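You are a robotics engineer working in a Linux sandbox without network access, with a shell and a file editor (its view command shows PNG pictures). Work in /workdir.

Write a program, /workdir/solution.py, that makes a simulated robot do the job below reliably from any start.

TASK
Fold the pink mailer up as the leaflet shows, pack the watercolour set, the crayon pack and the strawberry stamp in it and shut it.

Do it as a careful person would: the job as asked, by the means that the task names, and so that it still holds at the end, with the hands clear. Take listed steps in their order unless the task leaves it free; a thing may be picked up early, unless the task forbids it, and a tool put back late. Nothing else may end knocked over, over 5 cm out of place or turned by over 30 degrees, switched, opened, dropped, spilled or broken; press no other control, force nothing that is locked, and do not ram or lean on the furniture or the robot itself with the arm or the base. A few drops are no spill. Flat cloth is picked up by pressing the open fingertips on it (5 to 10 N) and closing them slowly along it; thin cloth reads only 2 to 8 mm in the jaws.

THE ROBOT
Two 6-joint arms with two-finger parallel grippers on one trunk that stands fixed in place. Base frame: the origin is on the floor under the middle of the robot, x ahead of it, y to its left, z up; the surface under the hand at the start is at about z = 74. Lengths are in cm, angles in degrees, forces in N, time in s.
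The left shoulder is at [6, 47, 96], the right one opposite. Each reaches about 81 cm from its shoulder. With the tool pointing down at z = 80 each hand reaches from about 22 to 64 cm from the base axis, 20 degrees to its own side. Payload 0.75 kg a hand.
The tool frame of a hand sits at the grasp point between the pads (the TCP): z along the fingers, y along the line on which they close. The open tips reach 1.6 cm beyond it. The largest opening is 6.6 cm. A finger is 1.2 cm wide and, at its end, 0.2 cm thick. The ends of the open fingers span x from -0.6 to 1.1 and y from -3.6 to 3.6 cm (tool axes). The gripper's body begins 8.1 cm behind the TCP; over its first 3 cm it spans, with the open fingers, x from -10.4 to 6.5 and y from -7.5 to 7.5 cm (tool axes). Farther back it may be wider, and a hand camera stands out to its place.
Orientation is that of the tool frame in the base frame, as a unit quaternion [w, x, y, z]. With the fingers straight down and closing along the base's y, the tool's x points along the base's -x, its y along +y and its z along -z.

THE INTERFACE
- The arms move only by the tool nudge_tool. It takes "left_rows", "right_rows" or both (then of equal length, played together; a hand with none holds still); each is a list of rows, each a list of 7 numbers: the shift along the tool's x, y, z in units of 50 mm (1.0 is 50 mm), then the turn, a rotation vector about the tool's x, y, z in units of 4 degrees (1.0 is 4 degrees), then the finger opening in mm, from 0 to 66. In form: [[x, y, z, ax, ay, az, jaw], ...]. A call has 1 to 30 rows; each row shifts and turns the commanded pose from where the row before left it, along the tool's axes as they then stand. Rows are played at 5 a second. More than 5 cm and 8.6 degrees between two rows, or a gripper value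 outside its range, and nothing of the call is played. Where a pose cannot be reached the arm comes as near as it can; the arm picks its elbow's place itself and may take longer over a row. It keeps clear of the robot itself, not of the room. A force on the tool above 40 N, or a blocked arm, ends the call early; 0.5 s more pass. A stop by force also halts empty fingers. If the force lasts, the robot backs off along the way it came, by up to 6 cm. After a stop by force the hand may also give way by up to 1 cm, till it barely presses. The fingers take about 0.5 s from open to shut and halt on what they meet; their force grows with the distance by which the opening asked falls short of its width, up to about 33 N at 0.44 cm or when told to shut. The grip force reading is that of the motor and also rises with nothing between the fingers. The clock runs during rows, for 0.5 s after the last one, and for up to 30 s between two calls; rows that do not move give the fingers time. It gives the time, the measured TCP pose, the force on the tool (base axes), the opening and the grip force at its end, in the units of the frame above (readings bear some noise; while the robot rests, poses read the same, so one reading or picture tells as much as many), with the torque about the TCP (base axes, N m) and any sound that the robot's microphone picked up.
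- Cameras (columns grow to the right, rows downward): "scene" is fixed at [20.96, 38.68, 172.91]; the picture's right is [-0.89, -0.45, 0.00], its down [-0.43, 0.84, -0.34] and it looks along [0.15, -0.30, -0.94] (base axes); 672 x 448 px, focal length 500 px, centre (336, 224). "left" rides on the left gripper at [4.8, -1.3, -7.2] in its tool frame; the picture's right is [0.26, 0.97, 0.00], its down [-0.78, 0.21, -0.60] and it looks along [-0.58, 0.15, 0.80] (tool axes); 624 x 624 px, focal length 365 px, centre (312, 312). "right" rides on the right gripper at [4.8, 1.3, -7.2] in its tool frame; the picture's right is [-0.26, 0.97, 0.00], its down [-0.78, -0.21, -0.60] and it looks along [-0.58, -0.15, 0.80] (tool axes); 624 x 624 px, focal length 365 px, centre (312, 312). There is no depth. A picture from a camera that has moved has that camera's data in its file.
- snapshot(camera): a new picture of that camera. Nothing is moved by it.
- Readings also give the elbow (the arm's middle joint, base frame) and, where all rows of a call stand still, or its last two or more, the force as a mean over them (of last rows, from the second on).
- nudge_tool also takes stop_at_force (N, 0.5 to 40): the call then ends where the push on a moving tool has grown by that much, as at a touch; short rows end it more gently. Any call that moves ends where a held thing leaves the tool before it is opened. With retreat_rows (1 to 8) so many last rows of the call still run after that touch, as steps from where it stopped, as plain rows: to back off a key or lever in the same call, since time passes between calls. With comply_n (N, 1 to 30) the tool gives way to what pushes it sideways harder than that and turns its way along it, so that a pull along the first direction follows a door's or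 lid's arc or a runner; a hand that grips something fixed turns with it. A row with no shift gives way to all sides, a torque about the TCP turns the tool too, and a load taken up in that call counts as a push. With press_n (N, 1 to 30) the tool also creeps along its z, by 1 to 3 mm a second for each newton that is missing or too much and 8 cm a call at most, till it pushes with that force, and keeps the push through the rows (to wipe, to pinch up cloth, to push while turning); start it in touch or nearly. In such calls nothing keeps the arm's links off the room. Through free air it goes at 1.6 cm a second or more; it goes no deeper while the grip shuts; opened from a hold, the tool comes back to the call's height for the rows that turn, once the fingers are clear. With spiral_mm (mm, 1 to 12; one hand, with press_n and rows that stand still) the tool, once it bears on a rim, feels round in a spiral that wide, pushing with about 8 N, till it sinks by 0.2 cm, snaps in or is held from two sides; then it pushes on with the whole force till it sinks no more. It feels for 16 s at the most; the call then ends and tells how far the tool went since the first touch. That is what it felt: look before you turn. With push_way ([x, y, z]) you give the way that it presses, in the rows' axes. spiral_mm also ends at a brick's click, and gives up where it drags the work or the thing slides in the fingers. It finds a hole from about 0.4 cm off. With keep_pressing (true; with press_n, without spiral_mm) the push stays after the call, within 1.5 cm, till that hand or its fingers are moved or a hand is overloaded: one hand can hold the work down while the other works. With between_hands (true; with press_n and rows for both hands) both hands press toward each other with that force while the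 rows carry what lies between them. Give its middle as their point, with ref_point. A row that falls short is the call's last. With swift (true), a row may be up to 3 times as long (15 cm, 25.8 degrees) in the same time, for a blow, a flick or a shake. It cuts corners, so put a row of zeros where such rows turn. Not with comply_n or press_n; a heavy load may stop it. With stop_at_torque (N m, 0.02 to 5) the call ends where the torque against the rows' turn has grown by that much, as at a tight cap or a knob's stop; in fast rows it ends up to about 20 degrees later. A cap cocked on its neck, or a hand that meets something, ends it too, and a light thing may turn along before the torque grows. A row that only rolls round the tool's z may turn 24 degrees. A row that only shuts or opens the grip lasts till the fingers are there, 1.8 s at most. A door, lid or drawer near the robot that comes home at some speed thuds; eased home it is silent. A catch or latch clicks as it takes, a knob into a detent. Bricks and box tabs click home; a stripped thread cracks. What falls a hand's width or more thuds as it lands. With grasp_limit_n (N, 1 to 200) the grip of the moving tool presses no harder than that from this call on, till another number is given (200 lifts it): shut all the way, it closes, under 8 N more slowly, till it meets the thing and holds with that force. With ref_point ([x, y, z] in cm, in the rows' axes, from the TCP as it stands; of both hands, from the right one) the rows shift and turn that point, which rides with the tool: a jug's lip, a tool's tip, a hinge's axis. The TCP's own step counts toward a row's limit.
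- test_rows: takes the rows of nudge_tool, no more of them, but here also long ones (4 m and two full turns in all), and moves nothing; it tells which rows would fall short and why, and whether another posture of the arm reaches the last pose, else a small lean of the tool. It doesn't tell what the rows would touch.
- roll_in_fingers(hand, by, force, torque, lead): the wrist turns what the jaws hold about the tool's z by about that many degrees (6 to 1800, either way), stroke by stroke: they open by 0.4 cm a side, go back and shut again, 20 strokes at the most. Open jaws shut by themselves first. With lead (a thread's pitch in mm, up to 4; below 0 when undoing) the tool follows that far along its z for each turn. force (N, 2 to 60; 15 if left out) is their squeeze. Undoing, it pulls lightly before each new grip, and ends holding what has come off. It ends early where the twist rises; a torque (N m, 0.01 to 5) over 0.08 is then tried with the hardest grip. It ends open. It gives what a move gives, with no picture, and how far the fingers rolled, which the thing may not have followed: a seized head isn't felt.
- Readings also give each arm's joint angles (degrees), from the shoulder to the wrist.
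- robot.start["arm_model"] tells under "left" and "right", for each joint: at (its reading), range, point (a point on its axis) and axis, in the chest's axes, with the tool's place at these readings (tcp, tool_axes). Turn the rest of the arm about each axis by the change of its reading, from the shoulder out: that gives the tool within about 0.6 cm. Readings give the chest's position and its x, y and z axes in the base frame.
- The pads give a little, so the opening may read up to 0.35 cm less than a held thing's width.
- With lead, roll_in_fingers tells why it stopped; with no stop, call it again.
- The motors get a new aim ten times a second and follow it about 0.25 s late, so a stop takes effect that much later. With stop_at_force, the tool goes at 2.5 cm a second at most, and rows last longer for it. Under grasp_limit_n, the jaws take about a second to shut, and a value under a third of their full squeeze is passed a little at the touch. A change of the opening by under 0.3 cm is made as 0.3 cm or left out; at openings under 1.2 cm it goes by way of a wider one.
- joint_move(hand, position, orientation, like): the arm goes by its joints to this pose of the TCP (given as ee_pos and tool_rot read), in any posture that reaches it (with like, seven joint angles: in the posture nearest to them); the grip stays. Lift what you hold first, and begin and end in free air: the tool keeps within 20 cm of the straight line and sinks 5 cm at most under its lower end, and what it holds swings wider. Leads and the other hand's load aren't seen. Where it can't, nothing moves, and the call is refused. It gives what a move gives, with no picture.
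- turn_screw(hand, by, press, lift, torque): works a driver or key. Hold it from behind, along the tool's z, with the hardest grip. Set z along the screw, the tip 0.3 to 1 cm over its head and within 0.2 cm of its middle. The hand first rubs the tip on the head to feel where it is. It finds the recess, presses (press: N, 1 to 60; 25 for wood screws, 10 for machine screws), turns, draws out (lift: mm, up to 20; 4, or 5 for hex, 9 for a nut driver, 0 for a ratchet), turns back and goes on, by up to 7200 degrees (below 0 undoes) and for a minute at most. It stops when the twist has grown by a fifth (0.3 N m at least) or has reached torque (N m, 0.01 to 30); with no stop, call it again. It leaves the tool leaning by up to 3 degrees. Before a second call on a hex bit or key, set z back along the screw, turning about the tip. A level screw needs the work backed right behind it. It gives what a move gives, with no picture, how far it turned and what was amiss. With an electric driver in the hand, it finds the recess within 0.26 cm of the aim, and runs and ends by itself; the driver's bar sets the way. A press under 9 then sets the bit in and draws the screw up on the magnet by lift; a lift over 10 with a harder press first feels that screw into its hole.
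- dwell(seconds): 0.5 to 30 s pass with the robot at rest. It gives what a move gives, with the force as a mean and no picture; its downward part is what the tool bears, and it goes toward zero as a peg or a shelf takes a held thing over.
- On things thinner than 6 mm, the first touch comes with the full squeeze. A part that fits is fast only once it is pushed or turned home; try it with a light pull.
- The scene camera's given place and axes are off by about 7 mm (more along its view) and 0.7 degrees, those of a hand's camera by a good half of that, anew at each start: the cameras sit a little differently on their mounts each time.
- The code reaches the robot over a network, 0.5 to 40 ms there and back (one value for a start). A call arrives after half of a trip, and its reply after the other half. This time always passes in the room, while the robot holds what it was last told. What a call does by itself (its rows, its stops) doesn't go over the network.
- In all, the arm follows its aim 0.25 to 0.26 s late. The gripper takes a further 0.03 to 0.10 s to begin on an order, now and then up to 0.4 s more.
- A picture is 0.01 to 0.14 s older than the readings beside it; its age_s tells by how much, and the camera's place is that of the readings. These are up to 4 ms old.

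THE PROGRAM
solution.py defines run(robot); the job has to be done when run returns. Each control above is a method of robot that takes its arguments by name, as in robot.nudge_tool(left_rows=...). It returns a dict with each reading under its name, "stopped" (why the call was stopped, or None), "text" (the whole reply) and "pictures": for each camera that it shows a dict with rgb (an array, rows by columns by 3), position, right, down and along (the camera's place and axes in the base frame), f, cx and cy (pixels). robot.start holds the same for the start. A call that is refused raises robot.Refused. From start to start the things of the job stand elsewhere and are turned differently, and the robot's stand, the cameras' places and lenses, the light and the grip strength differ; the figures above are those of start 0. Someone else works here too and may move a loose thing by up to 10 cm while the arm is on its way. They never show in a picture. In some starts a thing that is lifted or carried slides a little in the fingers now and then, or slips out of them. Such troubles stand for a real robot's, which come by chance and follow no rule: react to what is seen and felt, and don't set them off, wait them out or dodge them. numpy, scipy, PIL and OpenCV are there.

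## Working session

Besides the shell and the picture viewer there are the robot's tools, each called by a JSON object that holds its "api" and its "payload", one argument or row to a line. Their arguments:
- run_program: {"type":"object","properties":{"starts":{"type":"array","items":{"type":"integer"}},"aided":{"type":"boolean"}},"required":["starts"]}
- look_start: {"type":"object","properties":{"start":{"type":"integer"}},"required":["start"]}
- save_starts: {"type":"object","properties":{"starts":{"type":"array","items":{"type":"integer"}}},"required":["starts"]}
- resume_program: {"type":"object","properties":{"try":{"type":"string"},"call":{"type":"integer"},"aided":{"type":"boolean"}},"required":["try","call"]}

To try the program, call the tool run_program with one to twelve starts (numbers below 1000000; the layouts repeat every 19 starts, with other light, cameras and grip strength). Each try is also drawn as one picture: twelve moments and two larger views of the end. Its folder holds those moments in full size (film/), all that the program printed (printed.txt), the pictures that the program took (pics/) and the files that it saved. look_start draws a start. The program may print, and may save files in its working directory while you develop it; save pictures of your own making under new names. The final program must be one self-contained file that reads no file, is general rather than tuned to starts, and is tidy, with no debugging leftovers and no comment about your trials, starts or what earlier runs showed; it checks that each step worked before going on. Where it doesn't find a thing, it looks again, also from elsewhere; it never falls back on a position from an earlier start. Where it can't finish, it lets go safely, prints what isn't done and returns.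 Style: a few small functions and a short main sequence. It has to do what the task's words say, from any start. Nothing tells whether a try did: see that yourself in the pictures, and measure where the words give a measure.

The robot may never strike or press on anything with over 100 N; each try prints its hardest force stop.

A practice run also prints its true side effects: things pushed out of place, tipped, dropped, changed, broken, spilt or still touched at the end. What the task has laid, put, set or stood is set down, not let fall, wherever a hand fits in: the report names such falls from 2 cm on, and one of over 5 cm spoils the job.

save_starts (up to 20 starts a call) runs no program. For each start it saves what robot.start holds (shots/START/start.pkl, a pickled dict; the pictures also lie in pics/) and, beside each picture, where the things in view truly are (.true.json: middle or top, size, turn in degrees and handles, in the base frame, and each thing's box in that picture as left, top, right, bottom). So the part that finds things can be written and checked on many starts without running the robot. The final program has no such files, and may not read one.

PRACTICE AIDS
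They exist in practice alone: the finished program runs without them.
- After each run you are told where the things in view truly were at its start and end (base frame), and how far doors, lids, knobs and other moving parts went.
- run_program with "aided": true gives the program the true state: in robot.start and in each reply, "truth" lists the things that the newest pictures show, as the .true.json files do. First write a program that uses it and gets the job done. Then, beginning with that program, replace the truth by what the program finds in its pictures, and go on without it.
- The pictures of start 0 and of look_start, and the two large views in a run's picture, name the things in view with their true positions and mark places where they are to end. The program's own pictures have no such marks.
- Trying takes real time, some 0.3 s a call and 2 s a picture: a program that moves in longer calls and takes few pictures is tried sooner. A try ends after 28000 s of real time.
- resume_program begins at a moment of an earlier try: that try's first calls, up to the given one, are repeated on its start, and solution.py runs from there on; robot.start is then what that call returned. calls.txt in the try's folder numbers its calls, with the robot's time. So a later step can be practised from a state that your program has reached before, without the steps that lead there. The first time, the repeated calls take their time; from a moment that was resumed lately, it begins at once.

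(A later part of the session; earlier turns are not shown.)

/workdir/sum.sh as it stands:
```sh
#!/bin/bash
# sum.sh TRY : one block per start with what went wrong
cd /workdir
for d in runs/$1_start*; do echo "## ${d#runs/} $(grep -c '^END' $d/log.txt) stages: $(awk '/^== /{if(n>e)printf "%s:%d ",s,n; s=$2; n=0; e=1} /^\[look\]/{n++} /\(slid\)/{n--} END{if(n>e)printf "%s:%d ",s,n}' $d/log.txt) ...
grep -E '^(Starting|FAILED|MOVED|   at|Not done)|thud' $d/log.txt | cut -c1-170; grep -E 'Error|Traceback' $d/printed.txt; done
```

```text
truly, at the start (base frame, cm): pink mailer middle [29.3, 2.2, 74.2], turned -76.0 degrees; watercolour set middle [35.6, -26.6, 75.7], turned -94.0 degrees; pink mailer inside top [29.7, 2.3, 74.3], turned -76.0 degrees; crayon pack middle [26.8, -26.2, 75.8], turned -89.0 degrees; strawberry stamp middle [44.4, -27.0, 75.8], turned -87.0 degrees; pink mailer back wall middle [39.1, 4.6, 74.2], turned to -0.0 degrees (shut 90.0, open 0.0); pink mailer right back ear middle [42.2, -8.5, 74.2], turned to -0.0 degrees (shut 90.0, open 0.0); pink mailer right outer wall middle [32.7, -11.6, 74.2], turned to 0.0 degrees (shut 90.0, open 0.0); prize board middle [35.6, -26.6, 74.5], turned -92.0 degrees; pink mailer lid middle [48.7, 7.0, 74.2], turned to 0.0 degrees (shut 90.0, open 0.0); pink mailer front wall middle [19.6, -0.1, 74.1], turned to 0.0 degrees (shut 90.0, open 0.0); pink mailer right wall top middle [33.6, -15.2, 74.2], turned to -0.0 degrees (shut 90.0, open 0.0); pink mailer left back ear middle [35.8, 17.7, 74.2], turned to 0.0 degrees (shut 90.0, open 0.0); pink mailer right lid wing middle [51.7, -4.9, 74.2], turned to 0.0 degrees (shut 90.0, open 0.0); pink mailer left outer wall middle [26.0, 16.1, 74.2], turned to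 -0.0 degrees (shut 90.0, open 0.0); pink mailer right front ear middle [22.9, -13.2, 74.1], turned to -0.0 degrees (shut 90.0, open 0.0)
truly, at the end (base frame, cm): pink mailer middle [42.7, -0.7, 74.1], turned -74.0 degrees; watercolour set middle [35.5, -26.5, 75.7], turned -94.0 degrees; pink mailer inside top [43.0, -0.5, 74.3], turned -74.0 degrees; crayon pack middle [26.7, -26.2, 75.7], turned -89.0 degrees; strawberry stamp middle [44.3, -26.9, 75.8], turned -88.0 degrees; prize board middle [35.5, -26.5, 74.4], turned -92.0 degrees; pink mailer left lid wing middle [45.5, 13.0, 87.5], turned to -2.2 degrees (shut 90.0, open 0.0); pink mailer left inner wall middle [36.6, 20.0, 75.1], turned to 14.7 degrees (shut 90.0, open 0.0); pink mailer right lid wing middle [52.3, -10.6, 87.5], turned to 0.1 degrees (shut 90.0, open 0.0); pink mailer right wall top middle [45.6, -10.7, 80.9], turned to 91.3 degrees (shut 90.0, open 0.0); pink mailer left wall top middle [37.6, 16.6, 74.2], turned to 0.9 degrees (shut 90.0, open 0.0); pink mailer right outer wall middle [45.7, -11.1, 77.6], turned to 89.6 degrees (shut 90.0, open 0.0); pink mailer left back ear middle [43.2, 10.8, 77.5], turned to 82.6 degrees (shut 90.0, open 0.0); pink mailer right inner wall middle [45.5, -10.4, 77.6], turned to 88.1 degrees (shut 90.0, open 0.0); pink mailer left outer wall middle [38.7, 13.0, 74.2], turned to 0.1 degrees (shut 90.0, open 0.0); pink mailer left front ear middle [36.2, 8.7, 77.4], turned to 84.7 degrees (shut 90.0, open 0.0)
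truly, parts that move: pink mailer back wall turns from 90 (shut) to 0 (open) degrees: -0 at the start, -0 to 88.6 on the way, 88.3 at the end; pink mailer right back ear turns from 90 (shut) to 0 (open) degrees: -0 at the start, -6 to 143.2 on the way, 89.6 at the end; pink mailer right outer wall turns from 90 (shut) to 0 (open) degrees: 0 at the start, -1.5 to 90.4 on the way, 89.6 at the end; pink mailer lid turns from 90 (shut) to 0 (open) degrees: 0 at the start, 0 to 15.2 on the way, 4.9 at the end; pink mailer front wall turns from 90 (shut) to 0 (open) degrees: 0 at the start, 0 to 151.7 on the way, 91.1 at the end; pink mailer right wall top turns from 90 (shut) to 0 (open) degrees: -0 at the start, -1 to 99.4 on the way, 91.3 at the end; pink mailer left back ear turns from 90 (shut) to 0 (open) degrees: 0 at the start, -6 to 143.2 on the way, 82.6 at the end; pink mailer right lid wing turns from 90 (shut) to 0 (open) degrees: 0 at the start, 0 to 0.2 on the way, 0.1 at the end

start 27: the program ran to its end; ended at 849 s after 324 calls; force stops 0; side effects: prize left front ear is still touched; prize left back ear is still touched; picture: runs/090_start27/film.png
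truly, at the start (base frame, cm): pink mailer middle [27.8, 5.0, 74.2], turned -67.0 degrees; watercolour set middle [36.2, -31.0, 75.7], turned 138.0 degrees; pink mailer inside top [28.2, 5.1, 74.3], turned -67.0 degrees; crayon pack middle [41.8, -24.2, 75.8], turned 143.0 degrees; strawberry stamp middle [30.6, -37.8, 75.8], turned 145.0 degrees; pink mailer right back ear middle [42.2, -3.6, 74.1], turned to 0.0 degrees (shut 90.0, open 0.0); pink mailer right outer wall middle [33.4, -8.2, 74.2], turned to 0.0 degrees (shut 90.0, open 0.0); pink mailer back wall middle [37.1, 8.9, 74.1], turned to 0.0 degrees (shut 90.0, open 0.0); prize board middle [36.2, -31.0, 74.5], turned 140.0 degrees; pink mailer right wall top middle [34.8, -11.6, 74.2], turned to -0.0 degrees (shut 90.0, open 0.0); pink mailer right inner wall middle [36.2, -15.0, 74.1], turned to -0.0 degrees (shut 90.0, open 0.0); pink mailer right lid wing middle [51.1, 1.4, 74.1], turned to 0.0 degrees (shut 90.0, open 0.0); pink mailer lid middle [46.2, 12.7, 74.1], turned to -0.0 degrees (shut 90.0, open 0.0); pink mailer right front ear middle [23.9, -11.3, 74.2], turned to -0.0 degrees (shut 90.0, open 0.0); pink mailer front wall middle [18.6, 1.1, 74.2], turned to -0.0 degrees (shut 90.0, open 0.0); pink mailer left back ear middle [31.8, 21.3, 74.1], turned to 0.0 degrees (shut 90.0, open 0.0)
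truly, at the end (base frame, cm): pink mailer middle [35.7, 11.8, 74.1], turned -97.0 degrees; watercolour set middle [33.7, -30.8, 75.7], turned 148.0 degrees; pink mailer inside top [36.1, 11.7, 74.3], turned -97.0 degrees; crayon pack middle [38.0, -23.2, 75.7], turned 154.0 degrees; strawberry stamp middle [29.4, -38.5, 75.8], turned 155.0 degrees; pink mailer left front ear middle [33.4, 22.3, 77.3], turned to 96.2 degrees (shut 90.0, open 0.0); pink mailer left back ear middle [40.6, 21.9, 77.4], turned to 86.2 degrees (shut 90.0, open 0.0); pink mailer left outer wall middle [37.5, 25.9, 74.2], turned to 0.4 degrees (shut 90.0, open 0.0); pink mailer left lid wing middle [43.1, 23.2, 87.5], turned to -0.1 degrees (shut 90.0, open 0.0); pink mailer left wall top middle [38.0, 29.6, 74.2], turned to 0.3 degrees (shut 90.0, open 0.0); pink mailer front wall middle [29.2, 12.6, 77.5], turned to 91.4 degrees (shut 90.0, open 0.0); pink mailer back wall middle [42.3, 11.0, 77.6], turned to 90.8 degrees (shut 90.0, open 0.0); pink mailer lid middle [41.5, 11.0, 87.4], turned to 5.3 degrees (shut 90.0, open 0.0); pink mailer left inner wall middle [38.4, 33.3, 74.2], turned to -0.0 degrees (shut 90.0, open 0.0); pink mailer right inner wall middle [34.8, 4.1, 79.6], turned to 79.7 degrees (shut 90.0, open 0.0); pink mailer tuck flap middle [40.5, 11.2, 96.9], turned to 0.0 degrees (shut 90.0, open 0.0)
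truly, parts that move: pink mailer right back ear turns from 90 (shut) to 0 (open) degrees: 0 at the start, -4.5 to 140.4 on the way, 89.6 at the end; pink mailer right outer wall turns from 90 (shut) to 0 (open) degrees: 0 at the start, -1.4 to 90.4 on the way, 89 at the end; pink mailer back wall turns from 90 (shut) to 0 (open) degrees: 0 at the start, -0.1 to 91 on the way, 90.8 at the end; pink mailer right wall top turns from 90 (shut) to 0 (open) degrees: -0 at the start, -0.9 to 70.8 on the way, 48.5 at the end; pink mailer right inner wall turns from 90 (shut) to 0 (open) degrees: -0 at the start, -0.1 to 121.8 on the way, 79.7 at the end; pink mailer right lid wing turns from 90 (shut) to 0 (open) degrees: 0 at the start, -1.6 to 0.3 on the way, -1.6 at the end; pink mailer lid turns from 90 (shut) to 0 (open) degrees: -0 at the start, -0 to 15.3 on the way, 5.3 at the end; pink mailer right front ear turns from 90 (shut) to 0 (open) degrees: -0 at the start, -54 to 142.8 on the way, 89.6 at the end

start 19: the program ran to its end; ended at 1266 s after 476 calls; force stops 2, the hardest at 40 N; side effects: none; picture: runs/090_start19/film.png
truly, at the start (base frame, cm): pink mailer middle [28.8, 18.9, 74.1], turned -97.0 degrees; watercolour set middle [45.3, -25.5, 75.7], turned 64.0 degrees; pink mailer inside top [29.2, 18.8, 74.3], turned -97.0 degrees; crayon pack middle [53.4, -29.1, 75.7], turned 69.0 degrees; strawberry stamp middle [37.3, -21.9, 75.8], turned 71.0 degrees; pink mailer back wall middle [38.8, 17.6, 74.1], turned to -0.0 degrees (shut 90.0, open 0.0); pink mailer right back ear middle [37.0, 4.3, 74.1], turned to 0.0 degrees (shut 90.0, open 0.0); pink mailer right outer wall middle [27.1, 4.7, 74.1], turned to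 0.0 degrees (shut 90.0, open 0.0); pink mailer right wall top middle [26.6, 1.0, 74.1], turned to 0.0 degrees (shut 90.0, open 0.0); pink mailer front wall middle [18.9, 20.1, 74.1], turned to 0.0 degrees (shut 90.0, open 0.0); pink mailer lid middle [48.6, 16.4, 74.1], turned to 0.0 degrees (shut 90.0, open 0.0); pink mailer right front ear middle [17.3, 6.7, 74.1], turned to -0.0 degrees (shut 90.0, open 0.0); pink mailer right inner wall middle [26.2, -2.6, 74.1], turned to 0.0 degrees (shut 90.0, open 0.0); pink mailer right lid wing middle [47.2, 4.2, 74.1], turned to 0.0 degrees (shut 90.0, open 0.0); prize board middle [45.3, -25.5, 74.4], turned 66.0 degrees; pink mailer left back ear middle [40.3, 31.1, 74.1], turned to 0.0 degrees (shut 90.0, open 0.0)
truly, at the end (base frame, cm): pink mailer middle [39.2, 0.2, 74.1], turned -85.0 degrees; prize board middle [45.2, -25.5, 74.4], turned 66.0 degrees; pink mailer right wall top middle [40.0, -10.3, 80.9], turned to 94.4 degrees (shut 90.0, open 0.0); pink mailer left wall top middle [38.4, 10.7, 80.9], turned to 94.7 degrees (shut 90.0, open 0.0); pink mailer right outer wall middle [40.1, -10.6, 77.6], turned to 89.6 degrees (shut 90.0, open 0.0); pink mailer right lid wing middle [39.6, -9.1, 79.2], turned to 99.2 degrees (shut 90.0, open 0.0); pink mailer right inner wall middle [40.0, -9.9, 77.5], turned to 85.0 degrees (shut 90.0, open 0.0); pink mailer left lid wing middle [38.1, 9.8, 79.2], turned to 92.7 degrees (shut 90.0, open 0.0); pink mailer left outer wall middle [38.4, 11.1, 77.6], turned to 89.6 degrees (shut 90.0, open 0.0); pink mailer left inner wall middle [38.4, 10.3, 77.5], turned to 84.6 degrees (shut 90.0, open 0.0)
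truly, parts that move: pink mailer back wall turns from 90 (shut) to 0 (open) degrees: -0 at the start, -0.1 to 91.1 on the way, 91 at the end; pink mailer right back ear turns from 90 (shut) to 0 (open) degrees: 0 at the start, -6.8 to 142.6 on the way, 89.6 at the end; pink mailer right outer wall turns from 90 (shut) to 0 (open) degrees: 0 at the start, -3.8 to 90.4 on the way, 89.6 at the end; pink mailer right wall top turns from 90 (shut) to 0 (open) degrees: 0 at the start, -1 to 98.2 on the way, 94.4 at the end; pink mailer front wall turns from 90 (shut) to 0 (open) degrees: 0 at the start, 0 to 153 on the way, 89.5 at the end; pink mailer lid turns from 90 (shut) to 0 (open) degrees: 0 at the start, 0 to 82.3 on the way, 81.9 at the end; pink mailer right front ear turns from 90 (shut) to 0 (open) degrees: -0 at the start, -51.3 to 145.8 on the way, 89.6 at the end; pink mailer right inner wall turns from 90 (shut) to 0 (open) degrees: 0 at the start, 0 to 106.5 on the way, 85 at the end

start 26: the program ran to its end; ended at 1259 s after 470 calls; force stops 0; side effects: none; picture: runs/090_start26/film.png
truly, at the start (base frame, cm): pink mailer middle [30.4, 13.6, 74.1], turned -61.0 degrees; watercolour set middle [40.6, -24.7, 75.7], turned -81.0 degrees; pink mailer inside top [30.7, 13.7, 74.3], turned -61.0 degrees; crayon pack middle [31.9, -26.4, 75.7], turned -76.0 degrees; strawberry stamp middle [49.2, -23.1, 75.8], turned -74.0 degrees; pink mailer right outer wall middle [37.3, 1.1, 74.1], turned to 0.0 degrees (shut 90.0, open 0.0); pink mailer right wall top middle [39.2, -2.1, 74.1], turned to 0.0 degrees (shut 90.0, open 0.0); pink mailer right front ear middle [28.3, -3.1, 74.1], turned to -0.0 degrees (shut 90.0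, open 0.0); pink mailer right back ear middle [45.6, 6.6, 74.1], turned to 0.0 degrees (shut 90.0, open 0.0); pink mailer right inner wall middle [41.0, -5.3, 74.1], turned to 0.0 degrees (shut 90.0, open 0.0); pink mailer front wall middle [21.6, 8.6, 74.1], turned to 0.0 degrees (shut 90.0, open 0.0); prize board middle [40.6, -24.7, 74.4], turned -79.0 degrees; pink mailer back wall middle [39.1, 18.5, 74.1], turned to -0.0 degrees (shut 90.0, open 0.0); pink mailer right lid wing middle [53.9, 12.7, 74.1], turned to 0.0 degrees (shut 90.0, open 0.0); pink mailer lid middle [47.8, 23.3, 74.1], turned to 0.0 degrees (shut 90.0, open 0.0); pink mailer left outer wall middle [23.4, 26.0, 74.1], turned to 0.0 degrees (shut 90.0, open 0.0)
truly, at the end (base frame, cm): prize board middle [40.6, -24.7, 74.4], turned -79.0 degrees; pink mailer right wall top middle [39.7, -10.8, 80.9], turned to 92.9 degrees (shut 90.0, open 0.0); pink mailer left wall top middle [38.5, 10.2, 80.9], turned to 93.7 degrees (shut 90.0, open 0.0); pink mailer right outer wall middle [39.7, -11.1, 77.6], turned to 89.6 degrees (shut 90.0, open 0.0); pink mailer right lid wing middle [39.3, -9.3, 79.2], turned to 104.5 degrees (shut 90.0, open 0.0); pink mailer right inner wall middle [39.7, -10.4, 77.6], turned to 86.5 degrees (shut 90.0, open 0.0); pink mailer left outer wall middle [38.5, 10.6, 77.6], turned to 89.6 degrees (shut 90.0, open 0.0); pink mailer left lid wing middle [38.3, 9.2, 79.2], turned to 94.3 degrees (shut 90.0, open 0.0); pink mailer left inner wall middle [38.6, 9.9, 77.6], turned to 85.7 degrees (shut 90.0, open 0.0)
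truly, parts that move: pink mailer right outer wall turns from 90 (shut) to 0 (open) degrees: 0 at the start, -1.2 to 90.9 on the way, 89.6 at the end; pink mailer right wall top turns from 90 (shut) to 0 (open) degrees: 0 at the start, -1 to 95 on the way, 92.9 at the end; pink mailer right front ear turns from 90 (shut) to 0 (open) degrees: -0 at the start, -39.4 to 143.9 on the way, 89.6 at the end; pink mailer right back ear turns from 90 (shut) to 0 (open) degrees: 0 at the start, -5 to 139.9 on the way, 89.6 at the end; pink mailer right inner wall turns from 90 (shut) to 0 (open) degrees: 0 at the start, 0 to 110.2 on the way, 86.5 at the end; pink mailer front wall turns from 90 (shut) to 0 (open) degrees: 0 at the start, 0 to 149.9 on the way, 89.4 at the end; pink mailer back wall turns from 90 (shut) to 0 (open) degrees: -0 at the start, -0 to 91.1 on the way, 91.1 at the end; pink mailer right lid wing turns from 90 (shut) to 0 (open) degrees: 0 at the start, 0 to 166.1 on the way, 104.5 at the end

start 28: the program ran to its end; ended at 1220 s after 459 calls; force stops 0; side effects: none; picture: runs/090_start28/film.png
truly, at the start (base frame, cm): pink mailer middle [28.3, 14.2, 74.1], turned -80.0 degrees; watercolour set middle [45.3, -32.4, 75.7], turned -29.0 degrees; pink mailer inside top [28.7, 14.3, 74.3], turned -80.0 degrees; crayon pack middle [41.4, -40.2, 75.7], turned -24.0 degrees; strawberry stamp middle [49.2, -24.5, 75.8], turned -22.0 degrees; pink mailer right back ear middle [40.5, 2.8, 74.1], turned to 0.0 degrees (shut 90.0, open 0.0); pink mailer right outer wall middle [30.9, 0.2, 74.1], turned to 0.0 degrees (shut 90.0, open 0.0); pink mailer back wall middle [38.2, 16.0, 74.1], turned to -0.0 degrees (shut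 90.0, open 0.0); pink mailer right wall top middle [31.5, -3.5, 74.1], turned to 0.0 degrees (shut 90.0, open 0.0); pink mailer right inner wall middle [32.2, -7.1, 74.1], turned to 0.0 degrees (shut 90.0, open 0.0); pink mailer right lid wing middle [50.2, 5.8, 74.1], turned to 0.0 degrees (shut 90.0, open 0.0); pink mailer right front ear middle [21.0, -0.9, 74.1], turned to -0.0 degrees (shut 90.0, open 0.0); pink mailer front wall middle [18.4, 12.4, 74.1], turned to 0.0 degrees (shut 90.0, open 0.0); pink mailer lid middle [47.9, 17.8, 74.1], turned to 0.0 degrees (shut 90.0, open 0.0); prize board middle [45.3, -32.4, 74.4], turned -27.0 degrees; pink mailer left back ear middle [35.6, 29.3, 74.1], turned to 0.0 degrees (shut 90.0, open 0.0)
truly, at the end (base frame, cm): prize board middle [45.3, -32.4, 74.4], turned -27.0 degrees; pink mailer right wall top middle [39.4, -10.7, 80.9], turned to 93.2 degrees (shut 90.0, open 0.0); pink mailer left wall top middle [38.2, 10.3, 80.9], turned to 94.2 degrees (shut 90.0, open 0.0); pink mailer right outer wall middle [39.4, -11.0, 77.6], turned to 89.6 degrees (shut 90.0, open 0.0); pink mailer right lid wing middle [39.0, -9.6, 79.0], turned to 96.7 degrees (shut 90.0, open 0.0); pink mailer left outer wall middle [38.2, 10.6, 77.6], turned to 89.6 degrees (shut 90.0, open 0.0); pink mailer left lid wing middle [38.0, 9.3, 79.0], turned to 94.1 degrees (shut 90.0, open 0.0); pink mailer right inner wall middle [39.4, -10.3, 77.6], turned to 86.2 degrees (shut 90.0, open 0.0); pink mailer left inner wall middle [38.2, 9.9, 77.5], turned to 85.2 degrees (shut 90.0, open 0.0)
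truly, parts that move: pink mailer right back ear turns from 90 (shut) to 0 (open) degrees: 0 at the start, -5.3 to 140.9 on the way, 89.6 at the end; pink mailer right outer wall turns from 90 (shut) to 0 (open) degrees: 0 at the start, -2.3 to 90.4 on the way, 89.6 at the end; pink mailer back wall turns from 90 (shut) to 0 (open) degrees: -0 at the start, -0.1 to 91.1 on the way, 91.1 at the end; pink mailer right wall top turns from 90 (shut) to 0 (open) degrees: 0 at the start, -0.9 to 99.1 on the way, 93.2 at the end; pink mailer right inner wall turns from 90 (shut) to 0 (open) degrees: 0 at the start, 0 to 110.2 on the way, 86.2 at the end; pink mailer right lid wing turns from 90 (shut) to 0 (open) degrees: 0 at the start, 0 to 164.2 on the way, 96.7 at the end; pink mailer right front ear turns from 90 (shut) to 0 (open) degrees: -0 at the start, -47.8 to 145.2 on the way, 89.6 at the end; pink mailer front wall turns from 90 (shut) to 0 (open) degrees: 0 at the start, 0 to 152 on the way, 89.6 at the end

start 29: the program ran to its end; ended at 1281 s after 492 calls; force stops 3, the hardest at 40 N; side effects: none; picture: runs/090_start29/film.png
truly, at the start (base frame, cm): pink mailer middle [26.3, 6.4, 74.1], turned -68.0 degrees; watercolour set middle [44.9, -32.8, 75.7], turned 161.0 degrees; pink mailer inside top [26.7, 6.5, 74.3], turned -68.0 degrees; crayon pack middle [47.4, -24.4, 75.7], turned 166.0 degrees; strawberry stamp middle [42.4, -41.3, 75.8], turned 168.0 degrees; pink mailer right back ear middle [40.6, -2.3, 74.1], turned to 0.0 degrees (shut 90.0, open 0.0); pink mailer back wall middle [35.7, 10.2, 74.1], turned to -0.0 degrees (shut 90.0, open 0.0); pink mailer right outer wall middle [31.7, -6.8, 74.1],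 turned to 0.0 degrees (shut 90.0, open 0.0); pink mailer right wall top middle [33.2, -10.3, 74.1], turned to 0.0 degrees (shut 90.0, open 0.0); pink mailer right lid wing middle [49.6, 2.6, 74.1], turned to 0.0 degrees (shut 90.0, open 0.0); pink mailer lid middle [44.8, 13.9, 74.1], turned to 0.0 degrees (shut 90.0, open 0.0); pink mailer right inner wall middle [34.5, -13.7, 74.1], turned to 0.0 degrees (shut 90.0, open 0.0); pink mailer right front ear middle [22.3, -9.9, 74.1], turned to -0.0 degrees (shut 90.0, open 0.0); pink mailer front wall middle [17.1, 2.6, 74.1], turned to 0.0 degrees (shut 90.0, open 0.0); pink mailer left back ear middle [30.4, 22.6, 74.1], turned to 0.0 degrees (shut 90.0, open 0.0); prize board middle [44.9, -32.8, 74.4], turned 163.0 degrees
truly, at the end (base frame, cm): pink mailer middle [39.0, -0.4, 74.2], turned -87.0 degrees; prize board middle [44.9, -32.8, 74.4], turned 163.0 degrees; pink mailer right wall top middle [39.5, -10.9, 80.9], turned to 93.9 degrees (shut 90.0, open 0.0); pink mailer left wall top middle [38.4, 10.1, 80.9], turned to 94.8 degrees (shut 90.0, open 0.0); pink mailer right outer wall middle [39.6, -11.3, 77.6], turned to 89.6 degrees (shut 90.0, open 0.0); pink mailer right lid wing middle [39.1, -9.5, 79.2], turned to 105.6 degrees (shut 90.0, open 0.0); pink mailer left outer wall middle [38.4, 10.4, 77.6], turned to 89.6 degrees (shut 90.0, open 0.0); pink mailer left lid wing middle [38.1, 9.0, 79.1], turned to 96.2 degrees (shut 90.0, open 0.0); pink mailer left inner wall middle [38.4, 9.7, 77.5], turned to 84.6 degrees (shut 90.0, open 0.0)
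truly, parts that move: pink mailer right back ear turns from 90 (shut) to 0 (open) degrees: 0 at the start, -4.2 to 141.1 on the way, 89.6 at the end; pink mailer back wall turns from 90 (shut) to 0 (open) degrees: -0 at the start, -0.1 to 91.1 on the way, 91.1 at the end; pink mailer right outer wall turns from 90 (shut) to 0 (open) degrees: 0 at the start, -3.1 to 90.4 on the way, 89.6 at the end; pink mailer right wall top turns from 90 (shut) to 0 (open) degrees: 0 at the start, -0.9 to 96.8 on the way, 93.9 at the end; pink mailer right lid wing turns from 90 (shut) to 0 (open) degrees: 0 at the start, 0 to 169 on the way, 105.6 at the end; pink mailer lid turns from 90 (shut) to 0 (open) degrees: 0 at the start, -15.5 to 82.9 on the way, 82.7 at the end; pink mailer right inner wall turns from 90 (shut) to 0 (open) degrees: 0 at the start, 0 to 109.2 on the way, 85.5 at the end; pink mailer right front ear turns from 90 (shut) to 0 (open) degrees: -0 at the start, -27.8 to 140.6 on the way, 89.6 at the end
```

```bash
cd /workdir && ./sum.sh 090
```

```text
## 090_start19 1 stages: 0:2 7:2 10:3 13:2 16:2  #476 t=1265 x=39.2 y=0.4 yaw=5 lid=85 tuck=90 Lw=91 Rw=98 e=0.91
Starting over: stopped in row 10 (right hand): the force on the tool passed its limit at 40 N (the readings are from after the stop); the commanded pose is now the measur
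   at ['fold:1391', 'kink_flap:984', 'pry:870', 'move:283', '_play2:1507'] 202
Starting over: stopped in row 9 (left hand): the force on the tool passed its limit at 40 N (the readings are from after the stop); the commanded pose is now the measured
   at ['fold:1391', 'kink_flap:984', 'pry:870', 'move:283', '_play2:1507'] 267
## 090_start21 1 stages: 0:2 10:2 13:2 15:2 16:2  #460 t=1219 x=38.4 y=-0.4 yaw=3 lid=87 tuck=90 Lw=100(!93) Rw=90(!98) e=0.98
## 090_start22 1 stages: 0:2 10:2 13:2 16:2  #448 t=1206 x=39.6 y=-0.5(!0.0) yaw=3 lid=86 tuck=88 Lw=92 Rw=90(!97) e=0.96
## 090_start23 0 stages: 0:2 10:2 13:9  #439 t=1001 x=32.3 y=-0.3 yaw=24 lid=8 e=0.99
Starting over: the watercolour set isn't where it seemed to be
   at ['pack:1268', 'pick:1201'] 313
Starting over: the watercolour set isn't where it seemed to be
   at ['pack:1268', 'pick:1201'] 330
Starting over: the watercolour set isn't where it seemed to be
   at ['pack:1268', 'pick:1201'] 347
Starting over: the watercolour set isn't where it seemed to be
   at ['pack:1268', 'pick:1201'] 364
Starting over: the watercolour set isn't where it seemed to be
   at ['pack:1268', 'pick:1201'] 381
Starting over: the watercolour set isn't where it seemed to be
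   at ['pack:1268', 'pick:1201'] 398
Starting over: the watercolour set isn't where it seemed to be
   at ['pack:1268', 'pick:1201'] 415
Starting over: the watercolour set isn't where it seemed to be
   at ['pack:1268', 'pick:1201'] 432
FAILED Trouble("the watercolour set can't be packed") ['steps:1553', 'pack:1278'] 439
## 090_start24 0 stages: 0:2 10:2 13:2 15:2 16:2 19:7  #514 t=1331 x=47.6 y=9.9 yaw=19 lid=55 tuck=61 Lw=80(!89) Rw=95 e=0.98
MOVED [41.2  4.1 12. ] [39  0  0]
MOVED [43.3  8.5 12. ] [39  0  0]
MOVED [45.1 13.3 12. ] [39  0  0]
Starting over: stopped in row 7 (left hand): the force on the tool passed its limit at 40 N (the readings are from after the stop); the commanded pose is now the measured
   at ['fold:1389', 'bring:836', 'carry:800', 'grip_wall:791', 'take_hold:752', 'move:283', '_play2:1507'] 486
MOVED [46.8 10.8 15. ] [44.4 12.8 15. ]
Starting over: stopped in row 7 (left hand): the force on the tool passed its limit at 47 N (the readings are from after the stop); the commanded pose is now the measured
   at ['fold:1389', 'bring:836', 'carry:800', 'grip_wall:791', 'take_hold:752', 'move:283', '_play2:1507'] 497
Starting over: stopped in row 7 (left hand): the force on the tool passed its limit at 46 N (the readings are from after the stop); the commanded pose is now the measured
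   at ['fold:1389', 'bring:836', 'carry:800', 'grip_wall:791', 'take_hold:752', 'move:283', '_play2:1507'] 508
FAILED Trouble("close lid with the right hand doesn't work") ['steps:1553', 'fold:1387'] 514
## 090_start26 1 stages: 0:2 2:2 10:2 13:2 16:2  #470 t=1259 x=39.4 y=-0.4 yaw=3 lid=85 tuck=90 Lw=91 Rw=92(!104) e=0.96
## 090_start27 0 stages: 0:2 9:4  #323 t=848 x=35.2(!35.7) y=11.9 yaw=-7 front=94 back=89 lid=8 Lfe=94 Lbe=93(!86) Rfe=86 Rbe=79 Ro=87 Rt=43 Ri=65(
FAILED Trouble("roll side with the right hand doesn't work") ['steps:1553', 'fold:1387'] 323
## 090_start28 1 stages: 0:2 2:2 10:2 13:2 16:2  #459 t=1220 x=39.0 y=0.0 yaw=4 lid=88 tuck=90 Lw=92 Rw=95 e=0.98
## 090_start29 1 stages: 0:2 7:2 10:3 13:2 16:2  #492 t=1281 x=39.1 y=-0.3 yaw=4 lid=86 tuck=90 Lw=98 Rw=91(!106) e=0.97
Starting over: stopped in row 27 (right hand): the force on the tool passed its limit at 40 N (the readings are from after the stop); the commanded pose is now the measur
   at ['fold:1391', 'push_front_wall:929', 'pry:870', 'move:283', '_play2:1507'] 129
MOVED [45.  12.1 -1.3] [40.4 12.1 -1.3]
Starting over: stopped in row 18 (left hand): the force on the tool passed its limit at 40 N (the readings are from after the stop); the commanded pose is now the measure
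   at ['fold:1391', 'kink_flap:984', 'pry:870', 'move:283', '_play2:1507'] 219
Starting over: stopped in row 10 (left hand): the force on the tool passed its limit at 40 N (the readings are from after the stop); the commanded pose is now the measure
   at ['fold:1391', 'kink_flap:984', 'pry:870', 'move:283', '_play2:1507'] 284
## 090_start32 1 stages: 0:2 10:2 13:2 14:2 16:2  #456 t=1230 x=38.5 y=-0.5 yaw=4 lid=88 tuck=90 Lw=93 Rw=86(!95) e=0.91
## 090_start33 1 stages: 0:2 10:2 13:2 14:2 16:2  #465 t=1249 x=39.1 y=0.1 yaw=5 lid=84 tuck=90 Lw=102(!95) Rw=95(!101) e=0.93
Starting over: the fingers missed the crayon pack
   at ['pack:1268'] 334
## 090_start35 0 stages: 0:2 10:2 11:6  #325 t=864 x=43.0 y=-1.1 yaw=16 Lfe=88 Lbe=96(!83) Lo=1 Li=15 e=0.94
Starting over: stopped in row 9 (left hand): the force on the tool passed its limit at 40 N (the readings are from after the stop); the commanded pose is now the measured
   at ['fold:1391', 'lift_flap:997', 'push_ears:970', 'move:283', '_play2:1507'] 269
Starting over: stopped in row 10 (left hand): the force on the tool passed its limit at 40 N (the readings are from after the stop); the commanded pose is now the measure
   at ['fold:1391', 'lift_flap:997', 'push_ears:970', 'move:283', '_play2:1507'] 283
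Starting over: stopped in row 9 (left hand): the force on the tool passed its limit at 40 N (the readings are from after the stop); the commanded pose is now the measured
   at ['fold:1391', 'lift_flap:997', 'push_ears:970', 'move:283', '_play2:1507'] 301
Starting over: stopped in row 9 (left hand): the force on the tool passed its limit at 40 N (the readings are from after the stop); the commanded pose is now the measured
   at ['fold:1391', 'lift_flap:997', 'push_ears:970', 'move:283', '_play2:1507'] 319
FAILED Trouble("lift flap with the left hand doesn't work") ['steps:1553', 'fold:1387'] 325
```

```bash
cd /workdir && for d in runs/086_start* runs/090_start*; do echo "$d: $(grep -E '^\[pressed\]' $d/log.txt | tail -1 | cut -c1-150)"; grep -A1 -E '^\[pressed\]' $d/log.txt | tail -1 | cut -c1-150; grep -A3 '^packed' $d/log.txt | tail -3 | tr '\n' ' ' | cut -c1-220; echo; done; sed -n 1,110p src/c_vision.py
```

```text
runs/086_start1: [pressed] #477 x=38.5 y=-0.5 yaw=4 lid=91 tuck=89 Lw=94 Rw=95
  () r miss [-0.  -0.3 -0.4] 2deg F [-0.  1. 11.] w 6.34
    watercolour set [-0.7  2.   1.1] 1.0 0     crayon pack [-0.4 -4.5  1.1] 3.0 0     strawberry stamp [-2.5  6.2  2. ] -89.0 27 

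runs/086_start12: [pressed] #471 x=39.1 y=-0.1 yaw=3 lid=91 tuck=89 Lw=89 Rw=95
  () r miss [-0.2 -0.2 -0.6] 1deg F [ 1.  2. 13.] w 6.56
    watercolour set [0.5 1.7 1.1] 1.0 0     crayon pack [ 0.6 -4.6  1.1] 2.0 0     strawberry stamp [-1.5  6.5  1.2] -87.0 0 

runs/086_start13: 
    watercolour set [0.1 1.4 1.1] 1.0 0     crayon pack [-21.2 -25.5   1.7] 59.0 0     strawberry stamp [ -6.5 -35.3   1.8] 61.0 0 

runs/086_start14: 

runs/086_start15: [pressed] #445 x=38.7 y=-0.2 yaw=3 lid=91 tuck=89 Lw=94 Rw=95
  () r miss [-0.  -0.3 -0.5] 1deg F [ 2.  2. 12.] w 6.55
    watercolour set [-0.5  2.4  1.1] -1.0 0     crayon pack [-0.3 -4.4  1.1] -0.0 0     strawberry stamp [-2.   6.9  2. ] -1.0 25 

runs/086_start16: 
    watercolour set [15.8 13.2  1.1] -3.0 0     crayon pack [16.2  7.4  1.1] -7.0 0     strawberry stamp [17.4 17.9  1.2] 88.0 0 

runs/086_start17: [pressed] #438 x=39.1 y=-0.1 yaw=4 lid=91 tuck=89 Lw=94 Rw=96
  () r miss [-0.  -0.2 -0.5] 1deg F [ 1.  1. 12.] w 6.57
    watercolour set [-0.4  2.1  1.1] -1.0 0     crayon pack [-0.8 -4.3  1.1] 0.0 0     strawberry stamp [-2.1  7.   1.8] -1.0 18 

runs/086_start2: 

runs/086_start3: 
    watercolour set [15.4 13.3  1.1] 5.0 0     crayon pack [16.7  7.1  1.1] 6.0 0     strawberry stamp [18.3 18.4  1.2] 5.0 0 

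runs/086_start4: 

runs/086_start5: 
    watercolour set [-0.5  2.2  1.1] 1.0 0     crayon pack [ 0.7 -4.5  1.1] -0.0 0     strawberry stamp [ 14.6 -36.7   1.8] 76.0 0 

runs/086_start6: [pressed] #441 x=38.9 y=-0.3 yaw=5 lid=91 tuck=89 Lw=95 Rw=95
  () r miss [-0.  -0.4 -0.5] 1deg F [ 1.  1. 11.] w 6.59
    watercolour set [0.  2.1 1.1] -1.0 0     crayon pack [-0.2 -4.5  1.1] -1.0 0     strawberry stamp [-1.6  6.5  2. ] -0.0 26 

runs/090_start19: [pressed] #470 x=39.2 y=0.2 yaw=5 lid=82 tuck=96 Lw=93 Rw=99
  () r miss [0.7 0.2 0.8] 2deg F [ 4.  3. 19.] w 6.6
    watercolour set [-0.3 -6.2  1.1] 0.0 0     crayon pack [-0.  -0.   1.1] 0.0 0     strawberry stamp [-2.   6.4  1.2] -90.0 0 

runs/090_start21: [pressed] #454 x=38.1 y=-0.3 yaw=3 lid=84 tuck=95 Lw=93 Rw=98
  () r miss [0.5 0.1 0.5] 3deg F [ 2.  1. 20.] w 6.59
    watercolour set [-0.6 -5.9  1.1] 4.0 0     crayon pack [-0.7  0.3  1.1] 1.0 0     strawberry stamp [-2.2  6.1  1.2] -88.0 0 

runs/090_start22: [pressed] #442 x=39.7 y=0.0 yaw=4 lid=82 tuck=97 Lw=94 Rw=96
  () r miss [ 0.6 -0.1  0.8] 3deg F [ 3.  3. 20.] w 6.59
    watercolour set [-0.4 -5.9  1.1] 3.0 0     crayon pack [-0.4  0.5  1.1] 1.0 0     strawberry stamp [-1.8  6.7  1.2] 88.0 0 

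runs/090_start23: 

runs/090_start24: [pressed] #450 x=40.0 y=0.4 yaw=7 lid=83 tuck=67 Lw=93 Rw=106
  () r miss [0.6 0.2 0.7] 3deg F [ 2.  1. 19.] w 6.6
    watercolour set [ 0.6 -6.2  1.1] 7.0 0     crayon pack [-0.2 -0.1  1.1] 2.0 0     strawberry stamp [-2.   6.4  1.2] -88.0 0 

runs/090_start26: [pressed] #464 x=39.1 y=-0.3 yaw=3 lid=83 tuck=96 Lw=94 Rw=104
  () r miss [0.6 0.1 0.8] 3deg F [ 2.  2. 20.] w 6.6
    watercolour set [-1.2 -6.2  1.1] 1.0 0     crayon pack [-0.8  0.3  1.1] 1.0 0     strawberry stamp [-2.   6.4  1.2] 88.0 0 

runs/090_start27: 

runs/090_start28: [pressed] #453 x=38.8 y=-0.2 yaw=3 lid=84 tuck=95 Lw=94 Rw=97
  () r miss [0.5 0.  0.6] 2deg F [ 3.  1. 20.] w 6.39
    watercolour set [-0.6 -6.1  1.1] 3.0 0     crayon pack [-0.6  0.4  1.1] 2.0 0     strawberry stamp [-2.3  6.4  1.2] -0.0 0 

runs/090_start29: [pressed] #486 x=39.0 y=-0.4 yaw=3 lid=83 tuck=96 Lw=96 Rw=105
  () r miss [ 0.4 -0.   0.7] 2deg F [ 1.  1. 17.] w 6.6
    watercolour set [-0.7 -6.8  1.1] 2.0 0     crayon pack [-0.7 -0.   1.1] 3.0 0     strawberry stamp [-2.5  6.   1.2] -1.0 0 

runs/090_start32: [pressed] #450 x=38.6 y=-0.1 yaw=4 lid=91 tuck=89 Lw=94 Rw=95
  () r miss [ 0.1 -0.4 -0.5] 2deg F [ 1.  1. 14.] w 6.61
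    watercolour set [ 0.1 -5.9  1.1] 2.0 0     crayon pack [-0.2  0.5  1.1] 2.0 0     strawberry stamp [-2.1  6.6  1.2] -88.0 0 

runs/090_start33: [pressed] #459 x=39.1 y=-0.1 yaw=4 lid=82 tuck=96 Lw=95 Rw=101
  () r miss [0.5 0.3 0.9] 3deg F [ 3.  2. 19.] w 6.6
    watercolour set [-0.8 -6.5  1.1] -0.0 0     crayon pack [-0.5  0.1  1.1] -0.0 0     strawberry stamp [-1.6  6.3  1.2] 89.0 0 

runs/090_start35: 


# ---------------------------------------------------------------- the mailer's shape

CARD = 0.3  # thickness
HALF_DEPTH, HALF_WIDTH, HEIGHT = 6.65, 10.83, 6.8


def mirrored(half):
    return half + [(u, -v) for u, v in reversed(half)]


def panel_table():
    """name: (parent, point on its crease, crease axis for folding up, outline in the flat blank)."""
    panels = {
        "base": (None, (0, 0), X, mirrored([(-6.65, 10.83), (6.65, 10.83)])),
        "front": ("base", (-6.65, 0), Y, mirrored([(-13.3, 1.2), (-13.3, 10.5), (-6.65, 10.5)]) + [(-12.4, 0)]),
        "back": ("base", (6.65, 0), -Y, mirrored([(6.65, 10.5), (13.45, 10.5)])),
        "lid": ("back", (13.45, 0), -Y, mirrored([(13.45, 9.7), (26.15, 9.7)])),
        "tuck": ("lid", (26.15, 0), -Y, mirrored([(26.15, 9.23), (30.5, 9.23), (31.9, 8.65), (32.5, 7.27)])),
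    }
    ear = [(6.85, 10.5), (6.9, 16.65), (11.77, 16.65), (13.07, 14.1), (13.25, 10.5)]
    wing = [(13.6, 9.7), (14.5, 11.97), (15.95, 13.5), (17.8, 14.8), (19.3, 15.53), (23.7, 15.53), (25.7, 9.7)]
    for s in (1, -1):
        for name, parent, v, outline in (
                ("front ear", "front", 10.5, [(-u, v) for u, v in ear]),
                ("back ear", "back", 10.5, ear),
                ("wing", "lid", 9.7, wing),
                ("outer", "base", 10.83, [(-6.7, 10.83), (-6.7, 17.65), (6.7, 17.65), (6.7, 10.83)]),
                ("top", ("outer", s), 17.65, [(-6.4, 17.65), (-6.4, 18.34), (6.4, 18.34), (6.4, 17.65)]),
                ("inner", ("top", s), 18.34, [(-6.35, 18.34), (-6.1, 24.87), (6.1, 24.87), (6.35, 18.34)])):
            panels[name, s] = (parent, (0, s * v), s * X, [(a, s * b) for a, b in outline])
    return {name: (parent, vec(*point, CARD / 2), axis, np.array([(u, v, CARD / 2) for u, v in outline]))
            for name, (parent, point, axis, outline) in panels.items()}


PANELS = panel_table()
SLOTS = [np.array([(u + a, v + b, CARD / 2) for a, b in ((-1.35, -0.2), (1.35, -0.2), (1.35, 0.2), (-1.35, 0.2))])
         for u in (-3.4, 3.4) for v in (-10.14, 10.14)]


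class Mailer:
    """Where the mailer lies, how far each crease is folded and how many tabs of each side have clicked home."""

    def __init__(self, x, y, yaw):
        self.state = {"x": x, "y": y, "yaw": yaw, ("tabs", 1): 0, ("tabs", -1): 0, **{name: 0.0 for name in PANELS}}
        self.loose = list(PANELS)[1:]  # the creases that no tab locks yet

    def but(self, changes):
        """The same mailer with some entries of its state changed."""
        other = Mailer(0, 0, 0)
        other.state = {**self.state, **changes}
        return other

    def frame(self):
        return vec(self.state["x"], self.state["y"], TABLE), rot(Z, self.state["yaw"])

    def placements(self):
        """name: (turn, shift) that take a panel from the flat blank to the base frame."""
        origin, turn = self.frame()
        placed = {None: (turn, origin)}
        for name, (parent, point, axis, _) in PANELS.items():
            turn, shift = placed[parent]
            fold = turn @ rot(axis, self.state[name])
            placed[name] = fold, shift + turn @ point - fold @ point
        return placed

    def touch(self, point, z, y, jaw=SHUT, finger=0, push=(0, 0, 0)):
        """The pose with a fingertip (1 or -1 along y; 0: their middle) resting on a point; all in the mailer's frame."""
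        origin, turn = self.frame()
        tool = turn @ axes(z, y)
        tip = tool @ vec(0.25, finger * jaw / 20, 1.6) - Z * (np.abs(tool[2, :2]) @ (0.6, 0.2))
        return Pose(origin + turn @ point - tip, tool, jaw, turn @ push)

    def pinch(self, name, point, z, y, jaw=SHUT):
        """The pose with the TCP at a point (u, v) of a panel; point and tool axes are given as in the flat blank."""
        turn, shift = self.placements()[name]
        return Pose(shift + turn @ vec(*point, CARD / 2), turn @ axes(z, y), jaw)

    def outlines(self):
        """The corners of the panels, then those of the slots."""
        placed = self.placements()
        shapes = [(name, panel[3]) for name, panel in PANELS.items()] + [("base", slot) for slot in SLOTS]
        return [outline @ placed[name][0].T + placed[name][1] for name, outline in shapes]

    def edge_points(self):
        corners = np.vstack(self.outlines())
        return corners[EDGE_FROM] + (corners[EDGE_TO] - corners[EDGE_FROM]) * EDGE_SHARE[:, None]


def edge_samples(spacing=0.6):
    """For points spread along all edges: the corners they lie between and how far along."""
    samples, first = [], 0
    for outline in Mailer(0, 0, 0).outlines():
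        for i, j in zip(range(len(outline)), np.roll(range(len(outline)), -1)):
            n = int(np.linalg.norm(outline[j] - outline[i]) / spacing)
            samples += [(first + i, first + j, (k + 0.5) / n) for k in range(n if n > 1 else 0)]
        first += len(outline)
    return (np.array(column) for column in zip(*samples))


EDGE_FROM, EDGE_TO, EDGE_SHARE = edge_samples()


# ---------------------------------------------------------------- pictures

CAMERA_PLACE = vec(4.82, -1.27, -7.22)  # of the left hand, in its tool frame; the right one is mirrored
CAMERA_AXES = axes(vec(-0.578, 0.152, 0.802), vec(-0.775, 0.204, -0.597))


class View:
```

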